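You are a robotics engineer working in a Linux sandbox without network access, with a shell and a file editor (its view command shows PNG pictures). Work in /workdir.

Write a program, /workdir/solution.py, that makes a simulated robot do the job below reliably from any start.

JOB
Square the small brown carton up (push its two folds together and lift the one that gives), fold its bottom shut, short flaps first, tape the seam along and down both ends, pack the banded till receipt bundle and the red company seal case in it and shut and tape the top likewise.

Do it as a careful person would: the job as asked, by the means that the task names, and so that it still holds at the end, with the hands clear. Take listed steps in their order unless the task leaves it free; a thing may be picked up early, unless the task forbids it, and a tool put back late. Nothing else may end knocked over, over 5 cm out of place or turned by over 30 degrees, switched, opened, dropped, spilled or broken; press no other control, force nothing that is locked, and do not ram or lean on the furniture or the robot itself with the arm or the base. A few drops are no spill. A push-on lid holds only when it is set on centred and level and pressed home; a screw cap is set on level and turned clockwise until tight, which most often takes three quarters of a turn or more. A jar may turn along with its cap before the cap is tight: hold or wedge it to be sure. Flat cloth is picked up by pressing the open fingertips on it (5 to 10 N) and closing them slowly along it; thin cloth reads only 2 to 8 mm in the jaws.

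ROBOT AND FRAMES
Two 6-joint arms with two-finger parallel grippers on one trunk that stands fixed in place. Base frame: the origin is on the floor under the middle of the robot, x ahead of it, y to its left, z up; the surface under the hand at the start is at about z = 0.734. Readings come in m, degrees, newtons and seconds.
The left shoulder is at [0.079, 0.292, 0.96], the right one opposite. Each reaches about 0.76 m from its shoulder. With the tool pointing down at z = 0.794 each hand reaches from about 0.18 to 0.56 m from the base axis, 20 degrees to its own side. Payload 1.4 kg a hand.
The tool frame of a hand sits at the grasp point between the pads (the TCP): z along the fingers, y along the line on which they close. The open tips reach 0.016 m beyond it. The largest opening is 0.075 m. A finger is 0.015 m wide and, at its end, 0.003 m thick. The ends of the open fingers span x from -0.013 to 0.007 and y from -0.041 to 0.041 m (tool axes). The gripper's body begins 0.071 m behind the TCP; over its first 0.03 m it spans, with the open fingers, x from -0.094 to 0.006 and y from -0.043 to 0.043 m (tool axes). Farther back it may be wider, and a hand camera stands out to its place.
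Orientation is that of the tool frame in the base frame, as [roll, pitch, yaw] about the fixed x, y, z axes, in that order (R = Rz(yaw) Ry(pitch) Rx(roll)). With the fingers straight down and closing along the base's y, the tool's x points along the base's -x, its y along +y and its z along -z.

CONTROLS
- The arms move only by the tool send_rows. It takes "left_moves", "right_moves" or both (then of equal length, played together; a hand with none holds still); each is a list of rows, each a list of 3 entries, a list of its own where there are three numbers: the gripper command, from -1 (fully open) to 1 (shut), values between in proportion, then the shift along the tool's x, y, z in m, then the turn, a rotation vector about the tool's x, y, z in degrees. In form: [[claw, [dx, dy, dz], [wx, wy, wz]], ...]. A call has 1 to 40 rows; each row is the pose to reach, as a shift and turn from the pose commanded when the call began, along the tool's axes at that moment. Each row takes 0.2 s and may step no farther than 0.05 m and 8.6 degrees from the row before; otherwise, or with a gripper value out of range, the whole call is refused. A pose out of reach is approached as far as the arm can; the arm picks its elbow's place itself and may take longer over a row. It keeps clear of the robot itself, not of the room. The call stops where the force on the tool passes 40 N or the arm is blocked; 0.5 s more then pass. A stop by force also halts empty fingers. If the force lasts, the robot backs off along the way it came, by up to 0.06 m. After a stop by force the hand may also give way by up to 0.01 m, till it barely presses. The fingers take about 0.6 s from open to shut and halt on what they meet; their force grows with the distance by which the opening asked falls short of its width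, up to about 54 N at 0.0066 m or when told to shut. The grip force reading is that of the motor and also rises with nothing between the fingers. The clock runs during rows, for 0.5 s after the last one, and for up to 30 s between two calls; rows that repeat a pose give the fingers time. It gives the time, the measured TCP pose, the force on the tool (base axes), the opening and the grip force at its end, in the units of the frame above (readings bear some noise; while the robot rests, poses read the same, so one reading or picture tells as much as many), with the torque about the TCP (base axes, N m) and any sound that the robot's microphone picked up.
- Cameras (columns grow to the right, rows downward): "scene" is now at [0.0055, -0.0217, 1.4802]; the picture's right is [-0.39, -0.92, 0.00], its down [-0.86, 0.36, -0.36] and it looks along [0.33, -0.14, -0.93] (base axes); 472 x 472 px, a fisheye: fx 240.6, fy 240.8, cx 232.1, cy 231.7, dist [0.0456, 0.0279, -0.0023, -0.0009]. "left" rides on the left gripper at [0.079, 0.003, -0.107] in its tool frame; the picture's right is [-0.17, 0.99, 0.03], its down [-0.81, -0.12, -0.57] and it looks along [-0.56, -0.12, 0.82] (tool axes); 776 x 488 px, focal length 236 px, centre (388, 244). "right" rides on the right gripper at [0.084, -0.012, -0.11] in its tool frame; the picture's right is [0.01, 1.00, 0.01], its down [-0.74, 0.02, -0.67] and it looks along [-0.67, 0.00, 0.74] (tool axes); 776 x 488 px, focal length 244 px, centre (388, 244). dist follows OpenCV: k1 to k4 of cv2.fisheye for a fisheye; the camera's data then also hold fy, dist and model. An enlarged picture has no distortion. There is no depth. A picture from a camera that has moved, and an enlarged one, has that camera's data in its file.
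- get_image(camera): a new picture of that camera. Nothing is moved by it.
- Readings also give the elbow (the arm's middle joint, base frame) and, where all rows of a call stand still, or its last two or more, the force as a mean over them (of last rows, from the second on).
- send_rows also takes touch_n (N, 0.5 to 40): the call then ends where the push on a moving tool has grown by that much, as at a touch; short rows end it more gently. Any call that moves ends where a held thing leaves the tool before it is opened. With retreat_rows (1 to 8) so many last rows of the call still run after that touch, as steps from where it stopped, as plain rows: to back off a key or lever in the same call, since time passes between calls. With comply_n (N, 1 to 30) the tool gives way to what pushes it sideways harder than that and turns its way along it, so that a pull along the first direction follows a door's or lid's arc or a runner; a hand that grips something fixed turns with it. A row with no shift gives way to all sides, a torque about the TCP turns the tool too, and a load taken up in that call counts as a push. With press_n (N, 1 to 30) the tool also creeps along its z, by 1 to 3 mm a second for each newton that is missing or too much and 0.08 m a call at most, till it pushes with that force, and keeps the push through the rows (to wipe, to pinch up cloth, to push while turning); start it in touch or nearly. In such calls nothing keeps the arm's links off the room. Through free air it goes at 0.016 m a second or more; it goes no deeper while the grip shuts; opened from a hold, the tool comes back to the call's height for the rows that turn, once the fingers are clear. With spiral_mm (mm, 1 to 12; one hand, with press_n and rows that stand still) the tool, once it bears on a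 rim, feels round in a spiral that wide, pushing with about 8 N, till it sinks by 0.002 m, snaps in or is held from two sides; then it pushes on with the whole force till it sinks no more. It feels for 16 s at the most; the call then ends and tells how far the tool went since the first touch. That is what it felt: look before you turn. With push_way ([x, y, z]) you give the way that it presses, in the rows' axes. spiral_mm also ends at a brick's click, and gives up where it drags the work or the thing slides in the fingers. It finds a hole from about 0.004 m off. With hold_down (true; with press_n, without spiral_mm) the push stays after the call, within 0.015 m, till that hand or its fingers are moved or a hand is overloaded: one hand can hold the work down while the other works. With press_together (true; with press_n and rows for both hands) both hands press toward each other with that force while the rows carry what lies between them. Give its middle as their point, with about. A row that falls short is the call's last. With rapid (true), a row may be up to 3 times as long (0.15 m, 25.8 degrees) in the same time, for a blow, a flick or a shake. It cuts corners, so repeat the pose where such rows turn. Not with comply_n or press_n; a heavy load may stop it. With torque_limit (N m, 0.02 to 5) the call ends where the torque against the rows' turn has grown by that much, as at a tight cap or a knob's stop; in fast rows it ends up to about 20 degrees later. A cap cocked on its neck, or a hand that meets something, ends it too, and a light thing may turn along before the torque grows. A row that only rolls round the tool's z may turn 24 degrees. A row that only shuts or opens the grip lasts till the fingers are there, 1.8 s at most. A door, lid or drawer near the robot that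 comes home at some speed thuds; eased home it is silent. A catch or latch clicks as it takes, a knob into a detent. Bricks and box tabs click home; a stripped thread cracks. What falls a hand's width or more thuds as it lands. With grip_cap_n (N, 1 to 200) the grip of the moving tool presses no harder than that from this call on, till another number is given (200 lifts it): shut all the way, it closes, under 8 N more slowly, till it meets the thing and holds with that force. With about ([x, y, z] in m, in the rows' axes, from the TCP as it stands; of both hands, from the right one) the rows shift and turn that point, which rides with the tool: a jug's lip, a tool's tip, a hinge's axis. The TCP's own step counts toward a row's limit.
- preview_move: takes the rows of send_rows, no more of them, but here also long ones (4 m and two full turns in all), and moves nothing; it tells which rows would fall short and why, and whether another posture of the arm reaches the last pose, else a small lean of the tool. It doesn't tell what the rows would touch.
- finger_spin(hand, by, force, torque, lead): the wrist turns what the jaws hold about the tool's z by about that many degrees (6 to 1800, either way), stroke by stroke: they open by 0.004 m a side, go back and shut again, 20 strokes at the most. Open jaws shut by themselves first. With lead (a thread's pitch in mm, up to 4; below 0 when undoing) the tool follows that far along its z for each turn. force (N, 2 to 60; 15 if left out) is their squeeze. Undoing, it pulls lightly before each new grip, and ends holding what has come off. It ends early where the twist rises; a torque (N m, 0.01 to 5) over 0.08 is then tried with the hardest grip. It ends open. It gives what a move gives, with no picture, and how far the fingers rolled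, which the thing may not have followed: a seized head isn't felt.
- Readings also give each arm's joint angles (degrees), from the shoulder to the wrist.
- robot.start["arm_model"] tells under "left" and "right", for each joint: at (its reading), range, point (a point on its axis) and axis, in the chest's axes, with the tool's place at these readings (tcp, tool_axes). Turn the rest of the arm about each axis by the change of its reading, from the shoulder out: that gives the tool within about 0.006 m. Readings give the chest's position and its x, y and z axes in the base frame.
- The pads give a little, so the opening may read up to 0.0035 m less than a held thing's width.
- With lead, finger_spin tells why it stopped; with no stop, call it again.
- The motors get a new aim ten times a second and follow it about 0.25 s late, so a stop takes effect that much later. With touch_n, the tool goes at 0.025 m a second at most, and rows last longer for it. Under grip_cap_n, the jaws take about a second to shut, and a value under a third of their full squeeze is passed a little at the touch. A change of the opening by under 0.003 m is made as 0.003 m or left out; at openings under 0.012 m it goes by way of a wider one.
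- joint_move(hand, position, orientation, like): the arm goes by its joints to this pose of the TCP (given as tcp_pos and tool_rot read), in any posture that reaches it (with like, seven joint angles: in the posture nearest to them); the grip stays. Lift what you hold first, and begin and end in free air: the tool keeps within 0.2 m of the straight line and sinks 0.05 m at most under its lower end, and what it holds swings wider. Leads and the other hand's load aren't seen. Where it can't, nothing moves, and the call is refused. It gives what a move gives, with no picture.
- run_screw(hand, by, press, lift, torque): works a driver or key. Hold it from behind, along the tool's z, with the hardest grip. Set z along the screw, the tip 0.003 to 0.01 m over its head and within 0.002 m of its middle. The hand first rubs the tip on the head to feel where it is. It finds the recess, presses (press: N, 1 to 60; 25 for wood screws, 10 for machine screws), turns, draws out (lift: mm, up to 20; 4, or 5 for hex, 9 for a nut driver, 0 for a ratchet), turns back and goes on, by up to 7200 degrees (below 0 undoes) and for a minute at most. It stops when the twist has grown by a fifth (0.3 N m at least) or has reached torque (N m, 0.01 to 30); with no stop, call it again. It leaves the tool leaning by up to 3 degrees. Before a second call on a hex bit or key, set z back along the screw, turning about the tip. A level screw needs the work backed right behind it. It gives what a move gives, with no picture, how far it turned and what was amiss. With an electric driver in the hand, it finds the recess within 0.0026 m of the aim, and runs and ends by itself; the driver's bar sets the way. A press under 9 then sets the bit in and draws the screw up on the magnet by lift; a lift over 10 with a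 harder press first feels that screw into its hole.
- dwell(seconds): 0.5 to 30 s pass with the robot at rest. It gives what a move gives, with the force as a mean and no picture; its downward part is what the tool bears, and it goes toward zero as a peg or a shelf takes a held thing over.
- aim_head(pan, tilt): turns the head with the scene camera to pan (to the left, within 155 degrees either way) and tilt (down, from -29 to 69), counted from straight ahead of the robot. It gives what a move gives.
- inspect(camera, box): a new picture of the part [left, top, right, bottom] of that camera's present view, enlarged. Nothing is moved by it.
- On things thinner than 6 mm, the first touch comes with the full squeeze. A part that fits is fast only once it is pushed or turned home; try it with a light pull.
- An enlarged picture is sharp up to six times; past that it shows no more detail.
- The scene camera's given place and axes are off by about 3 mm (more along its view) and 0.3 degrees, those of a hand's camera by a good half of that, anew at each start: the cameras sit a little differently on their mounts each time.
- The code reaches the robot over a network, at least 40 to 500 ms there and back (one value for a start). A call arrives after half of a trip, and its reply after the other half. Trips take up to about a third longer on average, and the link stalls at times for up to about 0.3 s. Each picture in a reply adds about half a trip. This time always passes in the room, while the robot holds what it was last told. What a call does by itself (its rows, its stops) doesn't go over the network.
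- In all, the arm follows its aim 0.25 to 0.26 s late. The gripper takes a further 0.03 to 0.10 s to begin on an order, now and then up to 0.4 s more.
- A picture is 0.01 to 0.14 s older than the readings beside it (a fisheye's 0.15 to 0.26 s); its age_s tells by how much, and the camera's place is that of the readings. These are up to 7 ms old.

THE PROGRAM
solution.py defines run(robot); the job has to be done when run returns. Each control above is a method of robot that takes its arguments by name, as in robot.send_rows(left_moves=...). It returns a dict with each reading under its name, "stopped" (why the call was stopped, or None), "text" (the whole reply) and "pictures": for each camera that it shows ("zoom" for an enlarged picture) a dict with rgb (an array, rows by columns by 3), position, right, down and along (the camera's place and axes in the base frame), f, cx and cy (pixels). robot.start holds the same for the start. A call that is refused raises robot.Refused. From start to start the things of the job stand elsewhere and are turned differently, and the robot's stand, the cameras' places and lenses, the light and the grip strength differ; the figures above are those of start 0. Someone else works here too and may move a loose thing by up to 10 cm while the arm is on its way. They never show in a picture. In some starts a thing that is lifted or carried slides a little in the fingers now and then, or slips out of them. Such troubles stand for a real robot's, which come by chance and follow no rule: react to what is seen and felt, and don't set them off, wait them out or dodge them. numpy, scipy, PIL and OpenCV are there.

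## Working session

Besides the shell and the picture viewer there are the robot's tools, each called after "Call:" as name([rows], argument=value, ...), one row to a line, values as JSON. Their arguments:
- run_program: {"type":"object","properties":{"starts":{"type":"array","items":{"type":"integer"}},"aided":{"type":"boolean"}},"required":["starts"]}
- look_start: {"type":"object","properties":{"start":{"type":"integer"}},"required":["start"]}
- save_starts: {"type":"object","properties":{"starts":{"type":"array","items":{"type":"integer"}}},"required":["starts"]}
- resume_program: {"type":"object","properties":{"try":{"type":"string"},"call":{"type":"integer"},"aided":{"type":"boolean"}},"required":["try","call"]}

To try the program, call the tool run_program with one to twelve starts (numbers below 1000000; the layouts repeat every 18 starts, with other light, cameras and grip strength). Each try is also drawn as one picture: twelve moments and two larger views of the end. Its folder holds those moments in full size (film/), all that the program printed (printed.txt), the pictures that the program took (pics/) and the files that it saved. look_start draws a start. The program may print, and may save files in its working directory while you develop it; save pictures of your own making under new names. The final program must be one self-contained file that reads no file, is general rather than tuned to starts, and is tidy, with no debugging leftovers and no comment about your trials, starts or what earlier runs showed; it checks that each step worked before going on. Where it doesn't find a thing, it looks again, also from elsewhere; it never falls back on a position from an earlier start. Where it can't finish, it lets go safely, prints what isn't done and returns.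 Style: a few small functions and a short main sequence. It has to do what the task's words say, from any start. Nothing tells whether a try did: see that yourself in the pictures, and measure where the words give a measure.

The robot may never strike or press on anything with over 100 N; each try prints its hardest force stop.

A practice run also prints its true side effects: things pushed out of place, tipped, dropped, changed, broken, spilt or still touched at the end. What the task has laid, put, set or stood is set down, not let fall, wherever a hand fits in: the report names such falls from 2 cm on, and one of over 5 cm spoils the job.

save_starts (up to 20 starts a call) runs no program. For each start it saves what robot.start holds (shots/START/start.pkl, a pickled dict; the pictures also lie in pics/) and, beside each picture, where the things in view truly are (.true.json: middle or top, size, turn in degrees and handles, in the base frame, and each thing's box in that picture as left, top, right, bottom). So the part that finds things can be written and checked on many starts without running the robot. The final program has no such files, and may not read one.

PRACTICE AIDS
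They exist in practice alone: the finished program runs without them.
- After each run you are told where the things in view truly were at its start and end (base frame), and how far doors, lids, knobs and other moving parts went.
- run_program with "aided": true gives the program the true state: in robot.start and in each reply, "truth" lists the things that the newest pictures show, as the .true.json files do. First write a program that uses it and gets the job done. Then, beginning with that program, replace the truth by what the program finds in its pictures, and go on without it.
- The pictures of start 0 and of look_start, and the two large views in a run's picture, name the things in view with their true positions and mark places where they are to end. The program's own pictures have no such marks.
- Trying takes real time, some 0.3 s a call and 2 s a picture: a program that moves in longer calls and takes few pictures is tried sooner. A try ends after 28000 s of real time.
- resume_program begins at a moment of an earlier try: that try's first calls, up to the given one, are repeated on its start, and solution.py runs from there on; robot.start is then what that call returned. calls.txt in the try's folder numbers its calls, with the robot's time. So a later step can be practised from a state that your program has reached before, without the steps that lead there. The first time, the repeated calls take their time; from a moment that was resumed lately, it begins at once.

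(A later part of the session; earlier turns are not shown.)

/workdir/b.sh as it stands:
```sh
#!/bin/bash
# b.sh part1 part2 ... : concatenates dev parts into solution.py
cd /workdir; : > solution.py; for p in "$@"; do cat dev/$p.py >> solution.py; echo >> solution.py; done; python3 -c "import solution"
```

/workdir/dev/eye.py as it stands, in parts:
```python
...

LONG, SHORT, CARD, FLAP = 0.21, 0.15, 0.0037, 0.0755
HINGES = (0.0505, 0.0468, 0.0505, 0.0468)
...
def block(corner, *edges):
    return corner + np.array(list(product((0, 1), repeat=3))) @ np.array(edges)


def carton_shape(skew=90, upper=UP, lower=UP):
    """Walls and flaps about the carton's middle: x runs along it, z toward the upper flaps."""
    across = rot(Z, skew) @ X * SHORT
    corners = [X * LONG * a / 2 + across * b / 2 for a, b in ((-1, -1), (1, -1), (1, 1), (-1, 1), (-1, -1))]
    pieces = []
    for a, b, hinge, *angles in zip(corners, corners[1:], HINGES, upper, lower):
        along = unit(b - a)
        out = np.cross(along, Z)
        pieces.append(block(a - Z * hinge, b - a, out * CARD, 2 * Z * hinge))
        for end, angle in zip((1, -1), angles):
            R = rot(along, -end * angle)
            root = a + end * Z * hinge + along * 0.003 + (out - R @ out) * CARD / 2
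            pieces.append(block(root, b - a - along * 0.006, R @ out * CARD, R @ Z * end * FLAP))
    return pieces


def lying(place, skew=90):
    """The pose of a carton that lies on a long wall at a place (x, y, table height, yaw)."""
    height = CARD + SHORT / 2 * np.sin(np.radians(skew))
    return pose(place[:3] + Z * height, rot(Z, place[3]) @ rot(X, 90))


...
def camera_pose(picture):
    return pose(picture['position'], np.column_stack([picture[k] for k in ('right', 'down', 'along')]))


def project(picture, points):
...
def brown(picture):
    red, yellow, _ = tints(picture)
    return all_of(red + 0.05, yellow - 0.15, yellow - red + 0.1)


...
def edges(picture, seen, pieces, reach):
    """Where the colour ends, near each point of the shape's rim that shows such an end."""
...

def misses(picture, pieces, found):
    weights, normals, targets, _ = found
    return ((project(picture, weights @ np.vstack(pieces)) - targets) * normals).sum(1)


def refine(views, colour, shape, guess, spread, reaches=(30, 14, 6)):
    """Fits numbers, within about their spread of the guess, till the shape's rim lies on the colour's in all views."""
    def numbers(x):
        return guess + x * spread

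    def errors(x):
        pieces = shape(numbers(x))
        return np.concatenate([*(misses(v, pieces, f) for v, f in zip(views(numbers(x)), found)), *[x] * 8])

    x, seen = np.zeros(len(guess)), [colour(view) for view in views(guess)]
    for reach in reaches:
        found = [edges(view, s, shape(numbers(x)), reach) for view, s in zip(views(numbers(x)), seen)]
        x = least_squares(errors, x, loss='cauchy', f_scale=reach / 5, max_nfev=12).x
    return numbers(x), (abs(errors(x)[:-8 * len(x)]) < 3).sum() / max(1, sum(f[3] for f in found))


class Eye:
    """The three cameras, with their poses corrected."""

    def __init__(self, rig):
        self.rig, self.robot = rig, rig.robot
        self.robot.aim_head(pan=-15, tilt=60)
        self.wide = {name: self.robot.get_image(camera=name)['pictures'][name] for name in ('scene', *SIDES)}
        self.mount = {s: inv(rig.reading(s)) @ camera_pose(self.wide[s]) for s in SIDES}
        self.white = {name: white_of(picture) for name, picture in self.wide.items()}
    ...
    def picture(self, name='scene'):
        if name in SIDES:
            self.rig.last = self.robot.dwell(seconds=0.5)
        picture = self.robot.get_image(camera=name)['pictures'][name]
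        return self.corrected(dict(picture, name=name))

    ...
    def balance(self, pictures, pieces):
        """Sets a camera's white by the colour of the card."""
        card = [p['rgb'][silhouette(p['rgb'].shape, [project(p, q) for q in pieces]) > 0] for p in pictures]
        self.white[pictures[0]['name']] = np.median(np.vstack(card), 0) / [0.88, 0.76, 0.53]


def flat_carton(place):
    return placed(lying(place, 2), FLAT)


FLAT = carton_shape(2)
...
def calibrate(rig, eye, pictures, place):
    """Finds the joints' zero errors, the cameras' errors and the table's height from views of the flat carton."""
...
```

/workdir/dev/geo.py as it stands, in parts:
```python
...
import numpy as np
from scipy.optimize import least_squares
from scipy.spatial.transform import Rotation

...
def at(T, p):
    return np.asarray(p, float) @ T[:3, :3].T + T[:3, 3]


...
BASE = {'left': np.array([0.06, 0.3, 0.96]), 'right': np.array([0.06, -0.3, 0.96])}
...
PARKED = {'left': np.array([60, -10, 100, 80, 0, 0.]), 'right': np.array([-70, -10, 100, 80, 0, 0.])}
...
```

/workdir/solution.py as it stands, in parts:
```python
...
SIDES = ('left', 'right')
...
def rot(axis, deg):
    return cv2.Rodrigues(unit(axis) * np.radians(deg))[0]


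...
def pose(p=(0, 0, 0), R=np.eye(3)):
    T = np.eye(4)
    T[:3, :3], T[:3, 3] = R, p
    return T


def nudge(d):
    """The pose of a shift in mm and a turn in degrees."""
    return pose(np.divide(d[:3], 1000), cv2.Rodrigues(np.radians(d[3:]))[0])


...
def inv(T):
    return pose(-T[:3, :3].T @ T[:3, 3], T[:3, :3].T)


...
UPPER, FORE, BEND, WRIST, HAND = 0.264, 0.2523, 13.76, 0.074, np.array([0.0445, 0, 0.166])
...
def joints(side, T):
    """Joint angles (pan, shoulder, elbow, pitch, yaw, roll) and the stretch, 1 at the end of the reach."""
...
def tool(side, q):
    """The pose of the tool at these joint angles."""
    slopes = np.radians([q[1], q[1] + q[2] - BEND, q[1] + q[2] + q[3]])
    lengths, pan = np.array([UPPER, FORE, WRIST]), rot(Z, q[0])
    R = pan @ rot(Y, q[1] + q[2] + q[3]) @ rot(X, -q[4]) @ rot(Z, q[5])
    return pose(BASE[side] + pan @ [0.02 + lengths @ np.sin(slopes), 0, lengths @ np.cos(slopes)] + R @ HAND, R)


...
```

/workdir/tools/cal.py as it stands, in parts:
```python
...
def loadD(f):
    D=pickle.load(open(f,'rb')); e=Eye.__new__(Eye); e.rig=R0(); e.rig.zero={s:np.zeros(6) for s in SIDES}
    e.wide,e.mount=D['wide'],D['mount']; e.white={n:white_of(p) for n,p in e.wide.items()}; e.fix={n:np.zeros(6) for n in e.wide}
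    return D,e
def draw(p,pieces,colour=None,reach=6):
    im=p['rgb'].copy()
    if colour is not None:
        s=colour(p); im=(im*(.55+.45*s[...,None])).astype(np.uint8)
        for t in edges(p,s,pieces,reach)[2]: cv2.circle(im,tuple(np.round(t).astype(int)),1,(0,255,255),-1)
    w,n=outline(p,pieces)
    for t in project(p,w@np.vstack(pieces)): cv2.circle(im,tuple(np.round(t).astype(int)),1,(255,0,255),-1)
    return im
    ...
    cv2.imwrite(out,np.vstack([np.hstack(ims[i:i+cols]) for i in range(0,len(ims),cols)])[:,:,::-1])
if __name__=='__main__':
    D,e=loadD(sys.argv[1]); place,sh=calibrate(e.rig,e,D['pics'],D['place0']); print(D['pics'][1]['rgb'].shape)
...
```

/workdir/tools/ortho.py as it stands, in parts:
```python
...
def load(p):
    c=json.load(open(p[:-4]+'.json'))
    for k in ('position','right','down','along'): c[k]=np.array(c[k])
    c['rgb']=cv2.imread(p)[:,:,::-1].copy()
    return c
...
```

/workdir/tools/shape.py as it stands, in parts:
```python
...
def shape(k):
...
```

View /tmp/m.png

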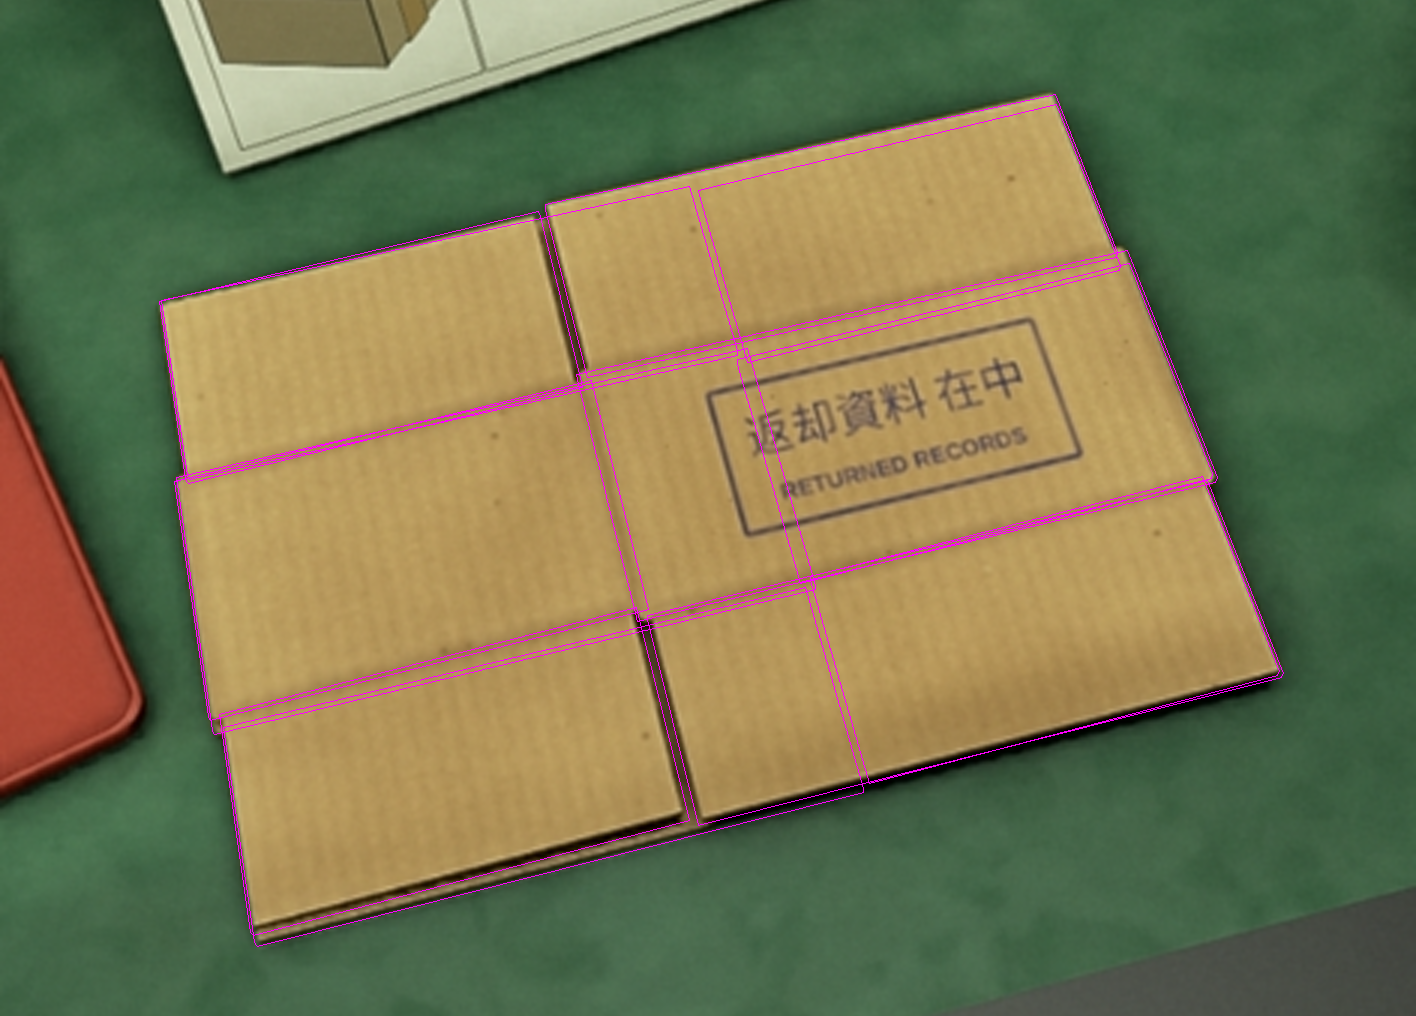

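```bash
cd /workdir && python3 - <<'E'
s=open('dev/eye.py').read()
s=s.replace("0.0037, 0.0755","0.0037, 0.0765")
s=s.replace("block(a - Z * hinge, b - a, out * CARD, 2 * Z * hinge)","block(a - Z * hinge - along * 0.002, b - a + along * 0.004, out * CARD, 2 * Z * hinge)")
s=s.replace("along * 0.003 + (out","along * 0.002 + (out").replace("b - a - along * 0.006","b - a - along * 0.004")
open('dev/eye.py','w').write(s)
E
./b.sh geo eye dbg2; cat > tools/cal5.py <<'E'
import sys; sys.path+=['tools']
from cal import *
import solution
np.set_printoptions(precision=1)
K=[0,0,0]
def corrected(self, picture):
    name, T = picture['name'], camera_pose(picture)
    if name in SIDES:
        q = joints(name, T @ inv(self.mount[name]))[0]; sp=np.sin(np.radians(q[1:4].sum())); sf=np.sin(np.radians(q[1]+q[2]-BEND))
        T = tool(name, q + self.rig.zero[name]+[0,0,K[1]*sf,K[0]*sp,-K[2]*np.sin(np.radians(q[4])),0]) @ self.mount[name] @ nudge(self.fix[name])
    else:
        T = pose(T[:3, 3]) @ nudge(self.fix[name]) @ pose(R=T[:3, :3])
    return dict(picture, pose=T, white=self.white[name])
Eye.corrected=corrected
for f in sys.argv[1:]:
  D,e=loadD(f); c=D['truth']['c']; true=np.r_[np.array(c['centre'])+rot(Z,c['yaw'])@X*.075-Z*.002,c['yaw']]
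  P=D['pics'] if len(D['pics'])<20 else D['pics'][::2]
  for k,hs in (([0,0,0],1),([0,0,0],.3),([.9,.15,.2],1),([.9,.15,.2],.3)):
    K[:]=k
    def views(x):
        e.rig.zero.update(left=x[4:10], right=x[10:16]); e.fix.update(left=x[16:22], right=x[22:28], scene=x[28:34])
        return [e.corrected(p) for p in P]
    for name in e.wide: e.balance([p for p in P if p['name'] == name], flat_carton(D['place0']))
    spread = np.r_[0.02, 0.02, 0.012, 5, [3] * 12, np.repeat([1.2, 0.12, 1.2, 0.12, 3, 0.25], 3)*hs]
    x, share = refine(views, brown, flat_carton, np.r_[D['place0'], np.zeros(30)], spread, (70, 35, 14, 6))
    V=views(x); r=np.concatenate([misses(v,flat_carton(x),edges(v,brown(v),flat_carton(x),6)) for v in V])
    print(f[5:16],k,hs,(x[:4]-true)*[1000,1000,1000,1],x[4:10],x[10:16],'%.2f %.2f'%(share,np.median(abs(r))))
E
python3 tools/cal5.py runs/047_start*/D.pkl runs/048_start*/D.pkl
```

```text
047_start0/ [0, 0, 0] 1 [-9.2 -4.5 -0.5 -1.2] [ 0.   0.7  0.5 -0.6 -2.   1.5] [-0.6 -0.   1.2  0.6  0.5 -0.9] 0.87 0.61
047_start0/ [0, 0, 0] 0.3 [-9.  -6.7 -1.3 -1.5] [-0.1  0.6  0.7 -0.8 -2.1  1.8] [-0.9  0.1  1.2  0.5  0.5 -0.8] 0.87 0.65
047_start0/ [0.9, 0.15, 0.2] 1 [-6.  -5.8 -4.4 -1.3] [ 0.2  0.9  0.1 -1.2 -2.1  1.8] [-0.9  0.3  0.7  0.4  0.5 -1.1] 0.87 0.60
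047_start0/ [0.9, 0.15, 0.2] 0.3 [-6.5 -5.4 -4.5 -1.4] [ 0.2  1.   0.  -1.  -2.1  1.8] [-0.8  0.4  0.7  0.4  0.5 -1. ] 0.87 0.62
047_start12 [0, 0, 0] 1 [-9.2  4.2 -0.3  0.4] [0.6 0.  1.  1.8 0.4 3.7] [-1.   0.1  0.5  1.7  2.8 -3.3] 0.89 0.57
047_start12 [0, 0, 0] 0.3 [-9.3  4.2 -1.   0.5] [0.6 0.1 1.  1.8 0.4 3.4] [-1.   0.   0.7  1.5  2.7 -3.5] 0.89 0.62
047_start12 [0.9, 0.15, 0.2] 1 [-6.   5.2 -3.3  0.5] [1.  0.4 0.3 1.7 0.4 3.8] [-1.1  0.1 -0.2  1.8  2.7 -3.6] 0.91 0.59
047_start12 [0.9, 0.15, 0.2] 0.3 [-6.1  5.2 -3.2  0.5] [0.9 0.4 0.3 1.8 0.4 3.7] [-1.   0.1 -0.1  1.7  2.7 -3.7] 0.91 0.60
047_start19 [0, 0, 0] 1 [-5.2 -9.9  3.8 -1.4] [-1.2 -0.1  0.1 -1.4  0.3  1.6] [-1.3 -0.1 -0.   1.3  0.8 -3.7] 0.93 0.46
047_start19 [0, 0, 0] 0.3 [-4.2 -9.   4.7 -1.2] [-1.2 -0.4  0.4 -1.5  0.5  1.5] [-1.2 -0.4  0.1  1.2  0.9 -3.8] 0.92 0.52
047_start19 [0.9, 0.15, 0.2] 1 [-2.  -7.4 -0.6 -0.9] [-0.9  0.2  0.1 -2.3  0.4  1.4] [-1.   0.2 -0.5  1.1  0.9 -3.9] 0.93 0.45
047_start19 [0.9, 0.15, 0.2] 0.3 [-1.6 -6.6 -0.3 -0.8] [-0.9 -0.   0.5 -2.6  0.5  1.3] [-1.   0.1 -0.5  1.   0.9 -4. ] 0.92 0.48
047_start2/ [0, 0, 0] 1 [-7.8 -7.3 -0.  -0.6] [-0.3  0.5  0.2 -0.4 -1.7  0.1] [-0.6  0.4  0.6  0.6 -2.1  0.7] 0.80 0.42
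047_start2/ [0, 0, 0] 0.3 [-8.  -7.3 -0.  -0.8] [-0.3  0.5  0.2 -0.4 -1.7  0.3] [-0.6  0.4  0.6  0.5 -2.1  0.9] 0.80 0.42
047_start2/ [0.9, 0.15, 0.2] 1 [-7.  -6.8 -4.8 -0.4] [-0.2  1.2 -0.2 -0.9 -1.7 -0.1] [-0.6  0.3  0.8  0.2 -2.1  0.5] 0.80 0.44
047_start2/ [0.9, 0.15, 0.2] 0.3 [-7.1 -6.7 -4.  -0.8] [-0.2  1.1 -0.3 -0.9 -1.7  0.2] [-0.6  0.3  0.6  0.4 -2.   0.9] 0.80 0.45
048_start10 [0, 0, 0] 1 [-3.9 -0.6 -0.6  0.8] [ 0.9  0.9 -0.1  1.3 -1.2  1.4] [-0.6 -0.8  1.9 -1.1  0.8 -2.7] 0.85 0.70
048_start10 [0, 0, 0] 0.3 [-4.7 -1.2 -0.2  0.5] [ 0.7  1.  -0.3  1.5 -1.2  1.2] [-0.6 -0.7  1.9 -1.1  0.9 -2.4] 0.86 0.73
048_start10 [0.9, 0.15, 0.2] 1 [ 0.2  0.5 -4.5  0.8] [ 1.3  1.5 -1.   1.4 -1.2  1.5] [-0.8 -0.2  1.  -1.1  0.8 -2.8] 0.87 0.65
048_start10 [0.9, 0.15, 0.2] 0.3 [-0.4 -0.4 -4.2  0.6] [ 1.1  1.4 -0.9  1.4 -1.2  1.5] [-0.8 -0.3  1.1 -1.1  0.8 -2.7] 0.87 0.65
048_start12 [0, 0, 0] 1 [-9.   1.4  0.4 -0.1] [0.3 0.5 0.4 1.9 0.5 2.2] [-1.2 -0.2  1.1  1.4  2.8 -3.2] 0.86 0.87
048_start12 [0, 0, 0] 0.3 [-9.6  0.4  1.4 -0.2] [0.1 0.3 0.4 1.9 0.6 2.1] [-1.3 -0.2  1.1  1.5  2.8 -3.1] 0.86 0.86
048_start12 [0.9, 0.15, 0.2] 1 [-5.6  2.6 -2.7  0. ] [ 0.6  1.1 -0.4  1.9  0.6  2.5] [-1.3  0.   0.3  1.5  2.7 -3.3] 0.86 0.76
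048_start12 [0.9, 0.15, 0.2] 0.3 [-6.5  2.1 -2.6 -0.1] [ 0.5  1.2 -0.6  1.9  0.7  2.5] [-1.2  0.1  0.4  1.5  2.7 -3.1] 0.86 0.77
```

```bash
cd /workdir && python3 - <<'E'
s=open('dev/eye.py').read()
a=s.index("def refine("); b=s.index("class Eye")
s=s[:a]+'''def refine(views, colour, shape, guess, spread, reaches=(30, 14, 6)):
    """Fits numbers, within about their spread of the guess, till the shape's rim lies on the colour's in all views.
    Also gives the share of the rim that then does."""
    def errors(x):
        corners = np.vstack(shape(x))
        return np.concatenate([((project(view, weights @ corners) - targets) * normals).sum(1)
                               for view, (weights, normals, targets, _) in zip(views(x), found)])

    x, seen = np.array(guess, float), [colour(view) for view in views(guess)]
    steps = np.diag(spread)[np.flatnonzero(spread)]
    for reach in reaches:
        found = [edges(view, s, shape(x), reach) for view, s in zip(views(x), seen)]
        for _ in range(2):
            miss = errors(x)
            slope = np.array([errors(x + step / 100) - miss for step in steps]) * 100
            off, change = np.linalg.lstsq(steps.T, x - guess, rcond=None)[0], np.zeros(len(steps))
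            for _ in range(5):
                trust = slope * 0.1 / (1 + ((miss + change @ slope) * 5 / reach) ** 2)
                change = -np.linalg.solve(trust @ slope.T + np.eye(len(steps)), trust @ miss + off)
            x += change @ steps
    return x, (abs(errors(x)) < 3).sum() / max(1, sum(f[3] for f in found))


'''+s[b:]
a=s.index("def misses("); b=s.index("def refine(")
s=s[:a]+s[b:]
open('dev/eye.py','w').write(s)
s=open('tools/cal.py').read()
s=s.replace("def draw(","""def misses(picture, pieces, found):
    weights, normals, targets, _ = found
    return ((project(picture, weights @ np.vstack(pieces)) - targets) * normals).sum(1)
def draw(""")
open('tools/cal.py','w').write(s)
s=open('dev/geo.py').read().replace("from scipy.optimize import least_squares\n","")
open('dev/geo.py','w').write(s)
E
sed -i 's/for k,hs in .*/for k,hs in (([0,0,0],1),([.75,.15,0],1),([.75,.15,0],.6)):/' tools/cal5.py; ./b.sh geo eye dbg2; time python3 tools/cal5.py runs/047_start*/D.pkl runs/048_start*/D.pkl
```

```text
047_start0/ [0, 0, 0] 1 [-7.6 -6.8  0.7 -1.2] [ 0.1  0.   0.9 -0.7 -2.1  1.7] [-0.9 -0.1  1.   0.7  0.5 -1.1] 0.84 0.60
047_start0/ [0.75, 0.15, 0] 1 [-5.5 -6.6 -1.8 -1.2] [ 0.2  0.4  0.4 -1.1 -2.1  1.7] [-1.   0.4  0.3  0.8  0.5 -1.3] 0.84 0.66
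047_start0/ [0.75, 0.15, 0] 0.6 [-5.3 -6.5 -1.2 -1.1] [ 0.2  0.2  0.6 -1.  -2.1  1.7] [-1.   0.5  0.   0.9  0.5 -1.3] 0.84 0.68
047_start12 [0, 0, 0] 1 [-9.2  3.6 -0.4  0.2] [ 0.6 -0.1  1.   1.8  0.4  3.6] [-1.1  0.2  0.5  1.7  2.8 -3.2] 0.89 0.62
047_start12 [0.75, 0.15, 0] 1 [-7.2  3.8 -1.8  0.3] [0.7 0.4 0.2 1.8 0.4 3.7] [-1.1  0.7 -0.4  2.   2.7 -3.3] 0.91 0.61
047_start12 [0.75, 0.15, 0] 0.6 [-7.8  2.9 -1.4  0.2] [0.6 0.4 0.2 1.9 0.4 3.7] [-1.1  0.9 -0.6  2.1  2.7 -3.2] 0.91 0.66
047_start19 [0, 0, 0] 1 [-3.7 -6.   4.4 -0.8] [-1.  -0.6  0.9 -1.6  0.5  1.2] [-0.8 -0.5  0.2  1.1  0.8 -3.8] 0.92 0.52
047_start19 [0.75, 0.15, 0] 1 [-1.5 -5.5  1.3 -0.6] [-0.9 -0.1  0.5 -2.2  0.5  1.2] [-0.8  0.1 -0.5  1.1  0.9 -3.9] 0.92 0.48
047_start19 [0.75, 0.15, 0] 0.6 [-1.5 -4.8  0.9 -0.6] [-0.8 -0.3  0.8 -2.4  0.5  1.2] [-0.7  0.1 -0.5  1.   0.9 -3.9] 0.92 0.51
047_start2/ [0, 0, 0] 1 [-6.9 -7.5  0.4 -0.1] [-0.2  0.   0.6 -0.5 -1.6 -0.3] [-0.6  0.3  0.3  0.8 -2.1  0.2] 0.80 0.46
047_start2/ [0.75, 0.15, 0] 1 [-6.2 -7.8 -3.  -0.1] [-0.2  0.7  0.1 -0.9 -1.6 -0.4] [-0.8  0.2  0.7  0.3 -2.1 -0. ] 0.80 0.47
047_start2/ [0.75, 0.15, 0] 0.6 [-6.3 -7.3 -1.8 -0. ] [-0.1  0.3  0.3 -0.8 -1.7 -0.4] [-0.6  0.2  0.5  0.4 -2.   0.1] 0.80 0.53
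048_start10 [0, 0, 0] 1 [-4.2 -1.2 -0.4  0.7] [ 0.8  0.9 -0.2  1.3 -1.2  1. ] [-0.7 -0.8  1.9 -1.1  0.9 -2.5] 0.85 0.73
048_start10 [0.75, 0.15, 0] 1 [-1.4 -1.  -2.8  0.6] [ 1.   1.5 -1.   1.4 -1.1  1.3] [-0.8 -0.   0.9 -1.   0.8 -2.7] 0.86 0.66
048_start10 [0.75, 0.15, 0] 0.6 [-2.1 -1.3 -2.3  0.6] [ 0.9  1.5 -1.   1.5 -1.1  1.2] [-0.8 -0.   0.9 -0.9  0.8 -2.6] 0.86 0.68
048_start12 [0, 0, 0] 1 [-9.9  1.4  1.  -0.2] [ 0.2  0.7 -0.1  2.3  0.6  3.7] [-1.1 -0.2  1.   1.5  2.8 -3. ] 0.85 0.93
048_start12 [0.75, 0.15, 0] 1 [-7.7  1.3 -0.5 -0.2] [ 0.3  1.1 -0.7  2.2  0.7  3.6] [-1.1  0.2  0.3  1.7  2.7 -3. ] 0.84 0.83
048_start12 [0.75, 0.15, 0] 0.6 [-8.   0.5  0.1 -0.2] [ 0.1  1.  -0.8  2.3  0.8  3.6] [-1.2  0.3  0.2  1.7  2.7 -3. ] 0.84 0.89
real	0m49.809s
user	1m3.586s
sys	0m0.485s
```

```bash
cd /workdir && cat > tools/cal6.py <<'E'
import sys,os; sys.path+=['tools']
from cal import *
np.set_printoptions(precision=2)
if not os.path.exists('/tmp/S.pkl'):
  S=[]
  for f in sorted(glob.glob('runs/04[78]_start*/D.pkl')):
    D,e=loadD(f); place,sh=calibrate(e.rig,e,D['pics'],D['place0']); c=D['truth']['c']
    true=np.r_[np.array(c['centre'])+rot(Z,c['yaw'])@X*.075-Z*.002,c['yaw']]; A=[]
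    for s in SIDES:
        V=[e.corrected(p) for p in D['pics'] if p['name']==s]; F=[edges(v,brown(v),flat_carton(place),8) for v in V]
        Q=[joints(s,camera_pose(p)@inv(e.mount[s]))[0] for p in V]
        d=[v.get('dir',np.sign(q-p)) for v,q,p in zip(V,Q,[PARKED[s]]+Q)]
        A.append((s,[{k:v[k] for k in ('f','cx','cy')} for v in V],[(f[0]@np.vstack(FLAT),f[1],f[2]) for f in F],Q,d,e.mount[s],e.rig.zero[s]))
    S.append((f[5:16],true,A))
  pickle.dump(S,open('/tmp/S.pkl','wb'))
S=pickle.load(open('/tmp/S.pkl','rb'))
names='b1 c2 c3 c4 c5 comx su sv bias foc k1 b5 b6'.split(); n=len(names)
sp=np.r_[10,10,10,1,[3]*6,[1.2]*3,[.12]*3,[3]*6,[1.2]*3,[.12]*3]; m=len(sp)
def one(i,k,x):
    _,true,A=S[i]; o=[]; T=lying(true+[*x[:3]/1000,x[3]],2); sc=1+np.array([k[6]/180,0,k[7]/126])
    for j,(s,V,F,Q,Dr,mount,_) in enumerate(A):
      y=x[4+12*j:16+12*j]
      for p,(P,N,G),q,d in zip(V,F,Q,Dr):
        a=np.radians([q[1],q[1]+q[2]-BEND,q[1:4].sum(),q[4],q[5]]); si,co=np.sin(a),np.cos(a)
        z=y[:6]+[-k[0]*d[0],k[1]*si[0],k[2]*si[1],k[3]*si[2]+k[5]*co[4]*co[2],k[4]*si[3]+k[5]*si[4]*co[2]-k[11]*d[4],-k[12]*d[5]]
        px=project(dict(p,pose=tool(s,q+z)@mount@nudge(y[6:])),at(T,P*sc)); c=np.array([p['cx'],p['cy']]); r2=(((px-c)/p['f'])**2).sum(1,keepdims=True)
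        o.append(((c+(px-c)*(1+k[9]/100+k[10]/100*r2)-G)*N).sum(1)+k[8])
    return np.concatenate(o)
def solve(free,ps,k0=None):
    k=np.zeros(n) if k0 is None else np.array(k0,float); X_=np.array([np.r_[0,0,0,0,A[0][-1],np.zeros(6),A[1][-1],np.zeros(6)] for _,_,A in S]); s_=sp.copy(); s_[:4]=[ps,ps,ps,max(.3,ps/5)]
    fi=[names.index(f) for f in free]
    for it in range(3):
        Js=[]
        for i in range(len(S)):
            r=one(i,k,X_[i]); Js.append((r,np.array([one(i,k+1e-3*np.eye(n)[j],X_[i])-r for j in fi]+[one(i,k,X_[i]+1e-3*d)-r for d in np.eye(m)])*1e3))
        N=len(fi)+m*len(S); dx=np.zeros(N)
        for _ in range(6):
            H=np.diag(np.r_[[.1]*len(fi),np.tile(1/s_**2,len(S))]); g=H@np.r_[k[fi],X_.ravel()]; cost=0
            for i,(r,J) in enumerate(Js):
                idx=np.r_[:len(fi),len(fi)+m*i:len(fi)+m*i+m]; e=r+dx[idx]@J; W=J*.1/(1+e**2); H[np.ix_(idx,idx)]+=W@J.T; g[idx]+=W@r; cost+=.1*np.log1p(e**2).sum()
            dx=-np.linalg.solve(H,g)
        k[fi]+=dx[:len(fi)]; X_+=dx[len(fi):].reshape(-1,m)
    print(ps,round(cost),round(((X_/s_)**2).sum()),{f:round(k[names.index(f)],2).item() for f in free}); print('   ',*[x[:3].round(1) for x in X_]); return k,X_
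if __name__=='__main__':
    k,x=solve(names,.4); print(x); solve(names,10); solve(['b1','c4','su','sv'],10)
E
time python3 tools/cal6.py
```

```text
0.4 1470 155 {'b1': 0.17, 'c2': -0.04, 'c3': 0.31, 'c4': 1.06, 'c5': 0.06, 'comx': 0.02, 'su': 1.91, 'sv': 1.06, 'bias': -0.32, 'foc': 0.3, 'k1': -0.46, 'b5': 0.08, 'b6': 0.04}
    [-0.1 -0.5  0.1] [-0.9  0.3 -0.1] [ 0.  -0.1  0.1] [-0.6 -0.7 -0. ] [ 0.3 -0.  -0.5] [-1.2  0.2 -0.1]
[[-0.12 -0.49  0.13 -0.51  1.03  0.4   0.24 -1.13 -2.35  1.92  0.38  1.12 -5.81  0.11  0.06  0.02 -0.21  0.81 -1.01  0.97  0.36 -1.15  1.12 -0.35  2.43 -0.03  0.07  0.03]
 [-0.9   0.25 -0.11  0.13  0.94  0.27 -0.5   1.72  0.48  4.02 -0.56 -0.44  1.87  0.1   0.08  0.07 -1.85  0.53 -1.33  2.49  2.65 -3.93  0.87 -1.83  2.66 -0.02  0.08  0.03]
 [ 0.04 -0.15  0.11 -0.23 -0.24 -0.73  2.19 -3.8   0.18  1.3   0.2   1.01 -2.32 -0.06  0.02  0.01 -0.21  0.42 -1.01  0.99  0.89 -3.75  1.06 -0.58 -2.68  0.02  0.09  0.03]
 [-0.56 -0.7  -0.03  0.09  1.08  0.21  0.32 -0.75 -2.33  0.59 -0.03  0.76 -4.12  0.01 -0.03 -0.03  0.36  0.24 -1.1   1.33 -2.09  1.23 -0.12 -1.33  2.7  -0.01  0.08  0.08]
 [ 0.28 -0.05 -0.54  0.37  1.3   1.41 -1.77  2.08 -1.21  1.81  1.    0.37 -0.21 -0.    0.16  0.09 -0.84 -0.21  0.36 -0.6   0.78 -2.22 -0.44 -0.9   0.61 -0.06 -0.06 -0.04]
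 [-1.16  0.18 -0.09 -0.28  0.89  0.85 -1.19  2.18  0.54  4.27 -0.77 -0.36  1.4  -0.03  0.24  0.2  -1.92  0.15 -0.66  2.06  2.57 -3.46  0.41 -1.11  4.39  0.06 -0.01 -0.03]]
10 1244 71 {'b1': 0.17, 'c2': 0.32, 'c3': 0.36, 'c4': 1.07, 'c5': -0.35, 'comx': -0.0, 'su': 1.27, 'sv': 0.63, 'bias': -0.64, 'foc': 0.43, 'k1': -0.29, 'b5': 0.08, 'b6': 0.02}
    [-7.2 -9.1 -1.5] [-10.    2.7  -1.1] [ -4.4 -10.2   2.3] [-7.8 -8.8 -1.5] [-3.   1.2 -2.7] [-9.   1.6 -0.4]
10 1359 77 {'b1': 0.16, 'c4': 0.71, 'su': 0.68, 'sv': 0.03}
    [ -4.2 -10.2   0.6] [-6.7  2.9 -0.3] [ -1.4 -10.5   4. ] [ -5.1 -10.7  -0. ] [-0.8  0.9 -2.1] [-7.   1.3 -0.4]
real	0m37.334s
user	0m42.975s
sys	0m0.435s
```

```bash
cd /workdir && python3 - <<'E'
s=open('tools/cal6.py').read()
s=s.replace("sp=np.r_[10,10,10,1,[3]*6,[1.2]*3,[.12]*3,[3]*6,[1.2]*3,[.12]*3]","sp=np.r_[10,10,10,1,[3]*6,[1.2]*3,[.12]*3,[3]*6,[1.2]*3,[.12]*3,[.001]*24]")
s=s.replace("y=x[4+12*j:16+12*j]","y=x[4+12*j:16+12*j]; w=x[28+12*j:40+12*j]; Bs=pose(BASE[s])@nudge(np.r_[w[:5],0])@pose(-BASE[s])")
s=s.replace("pose=tool(s,q+z)@mount","pose=Bs@tool(s,q+z+(q-Q[3])*w[6:]/100)@mount")
a=s.index("if __name__")
s=s[:a]+'''F=['b1','c3','c4','su','sv']
for nm,v in (('none',[0]*12),('shift',[4,4,4]+[0]*9),('tilt',[0,0,0,1,1]+[0]*7),('gain',[0]*6+[2]*6),('all',[4,4,4,1,1,0]+[2]*6)):
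    sp[28:]=np.tile(v,2)+.001; print(nm); k,x=solve(F,.4); 
    if nm!='none': print(x[:,28:][:,sp[28:]>.01].round(1))
'''
open('tools/cal7.py','w').write(s)
E
time python3 tools/cal7.py
```

```text
noneTraceback (most recent call last):
  File "/workdir/tools/cal7.py", line 46, in <module>
    sp[28:]=np.tile(v,2)+.001; print(nm); k,x=solve(F,.4);
                                              ~~~~~^^^^^^
  File "/workdir/tools/cal7.py", line 35, in solve
    r=one(i,k,X_[i]); Js.append((r,np.array([one(i,k+1e-3*np.eye(n)[j],X_[i])-r for j in fi]+[one(i,k,X_[i]+1e-3*d)-r for d in np.eye(m)])*1e3))
  File "/workdir/tools/cal7.py", line 22, in one
    y=x[4+12*j:16+12*j]; w=x[28+12*j:40+12*j]; Bs=pose(BASE[s])@nudge(np.r_[w[:5],0])@pose(-BASE[s])
                                                                ~~~~~^^^^^^^^^^^^^^^^
  File "/workdir/solution.py", line 39, in nudge
    return pose(np.divide(d[:3], 1000), cv2.Rodrigues(np.radians(d[3:]))[0])
                                        ~~~~~~~~~~~~~^^^^^^^^^^^^^^^^^^^
cv2.error: OpenCV(4.12.0) /io/opencv/modules/calib3d/src/calibration_base.cpp:131: error: (-2:Unspecified error) in function 'void cv::Rodrigues(cv::InputArray, cv::OutputArray, cv::OutputArray)'
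> Input matrix must be 1x3 or 3x1 for a rotation vector, or 3x3 for a rotation matrix:
>     '((srcSz == Size(3, 1) || srcSz == Size(1, 3)) && srccn == 1) || (srcSz == Size(1, 1) && srccn == 3) || (srcSz == Size(3, 3) && srccn == 1)'
> where
>     'srcSz' is [1 x 0]


real	0m0.627s
user	0m0.654s
sys	0m0.092s
```

```bash
cd /workdir && sed -i 's/A\[1\]\[-1\],np.zeros(6)\]/A[1][-1],np.zeros(30)]/' tools/cal7.py; time python3 tools/cal7.py
```

```text
none
0.4 1529 162 {'b1': 0.15, 'c3': 0.29, 'c4': 1.08, 'su': 1.74, 'sv': 0.9}
    [-0.1 -0.5  0.1] [-0.8  0.3 -0.1] [ 0.1 -0.2  0.1] [-0.7 -0.7 -0.1] [ 0.2 -0.  -0.6] [-1.1  0.1 -0.2]
shift
0.4 1325 104 {'b1': 0.16, 'c3': 0.4, 'c4': 0.79, 'su': 0.62, 'sv': 0.01}
    [-0. -0. -0.] [-0.1  0.   0. ] [ 0.  -0.   0.1] [-0.  -0.1 -0. ] [-0. -0. -0.] [-0.1  0.  -0. ]
[[-4.5  0.6  1.8  6.  -0.3 -1.2]
 [ 7.  -2.6 -1.8  5.1 -0.5  1.6]
 [-6.7  1.6 -3.2  1.9  1.5 -2.1]
 [-2.8  6.4 -2.7  7.3  3.1  3.3]
 [ 3.1  1.8 -2.  -0.5  1.   4.7]
 [ 4.7 -3.1  0.7  5.8  0.3  1.4]]
tilt
0.4 1321 137 {'b1': 0.16, 'c3': 0.44, 'c4': 0.96, 'su': 0.72, 'sv': 1.02}
    [-0.1 -0.4  0.1] [-0.7  0.3  0.2] [-0.  -0.1  0.1] [-0.1 -0.5  0. ] [ 0.3  0.2 -0.4] [-0.9  0.1  0.3]
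[[ 1.8 -0.4  0.3 -0.2]
 [ 0.7 -1.2 -0.  -0.8]
 [ 2.6 -0.6 -0.1  0.2]
 [ 1.7  0.6 -0.  -1.6]
 [ 0.4 -0.4 -0.2 -1.1]
 [ 0.5 -1.1 -0.2 -1.1]]
gain
0.4 1276 93 {'b1': 0.17, 'c3': 0.67, 'c4': 0.64, 'su': 1.77, 'sv': 0.92}
    [-0.1 -0.1 -0.1] [-0.4  0.1  0.1] [-0. -0.  0.] [-0.2 -0.2 -0. ] [-0.2 -0.2 -0.1] [-0.3  0.2 -0.1]
[[ 1.4  1.4  0.3 -0.3 -0.6 -0.  -0.6 -0.3  0.7  0.4 -0.4  0.1]
 [-0.1 -0.1  0.6 -0.6 -0.1 -0.2  0.4 -0.6 -0.7 -0.7  0.9 -0.1]
 [ 2.2 -2.3  0.8  1.7 -1.1 -0.2  0.6  0.8  0.7 -0.4 -0.5  0.2]
 [ 1.2  1.1 -0.3 -0.8 -1.8 -0.1 -0.7  0.9  1.7  0.6  1.8 -0.3]
 [-0.   0.   0.7  0.8 -0.3  0.  -0.   0.9  0.3 -0.1  0.3 -0. ]
 [-0.2 -0.4  0.1 -0.5  0.1  0.  -0.8 -0.8 -0.4 -0.8  0.5  0.1]]
all
0.4 1083 98 {'b1': 0.17, 'c3': 0.33, 'c4': 0.92, 'su': 0.27, 'sv': 0.55}
    [-0. -0. -0.] [-0.1  0.   0.1] [-0. -0.  0.] [-0.  -0.1  0. ] [-0.1 -0.   0. ] [-0.1  0.   0. ]
[[-4.6  3.   3.4  0.1 -1.7  0.  -0.2  0.4  0.4 -1.7  0.1  7.7 -0.4  0.7  0.4 -0.6  0.2  0.5  0.5  0.9 -1.2  0.1]
 [ 6.9 -1.4 -0.6  0.  -1.3  0.2  0.1  0.2 -0.1 -1.3 -0.2  6.6 -1.8 -5.2 -0.2 -0.8  0.6  0.4 -0.7 -0.6  0.2 -0.1]
 [-2.6 -0.6 -2.1  0.6 -1.1  1.5 -1.6  0.8  1.7 -1.  -0.2  2.7  1.3 -1.5 -0.1 -0.9  0.8  0.2 -0.3 -0.6 -1.4  0. ]
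 [-0.3  3.2 -1.5  0.6 -0.3  0.8  0.4 -0.5 -1.  -0.8  0.   4.8  2.6  0.9 -0.2 -1.  -0.1  0.5  0.5  0.1 -0.8  0.1]
 [ 4.2  2.4 -2.4 -0.3 -1.3 -0.1 -0.4 -0.1  0.5 -1.1  0.   1.3  1.4 -0.8 -0.2 -1.3  0.3  0.5 -0.4 -0.1 -0.4 -0.1]
 [ 5.9 -0.7 -0.1  0.5 -1.  -0.2 -0.3 -0.2  0.2 -0.2  0.   5.6 -1.8 -1.1 -0.3 -1.4 -0.  -0.6 -0.5 -0.3 -0.3 -0.1]]
real	0m29.640s
user	0m32.150s
sys	0m0.240s
```

```bash
cd /workdir && cat > /tmp/v.py <<'E'
import sys; sys.path+=['tools']
from cal import *
D,e=loadD('runs/047_start19/D.pkl'); place,sh=calibrate(e.rig,e,D['pics'],D['place0']); ims=[]
for i in (1,4,7,10):
    p=e.corrected(D['pics'][i]); im=p['rgb'].copy(); P=flat_carton(place)
    w,n,t,_=edges(p,brown(p),P,6); m=misses(p,P,(w,n,t,_))
    for a,b,c in zip(t,n,m): cv2.line(im,tuple(np.round(a+b*0).astype(int)),tuple(np.round(a+b*c*8).astype(int)),(255,0,255),1)
    ims.append(im)
cv2.imwrite('/tmp/m.png',np.vstack([np.hstack(ims[:2]),np.hstack(ims[2:])])[:,:,::-1])
E
python3 /tmp/v.py
```

```text
(no output)
```

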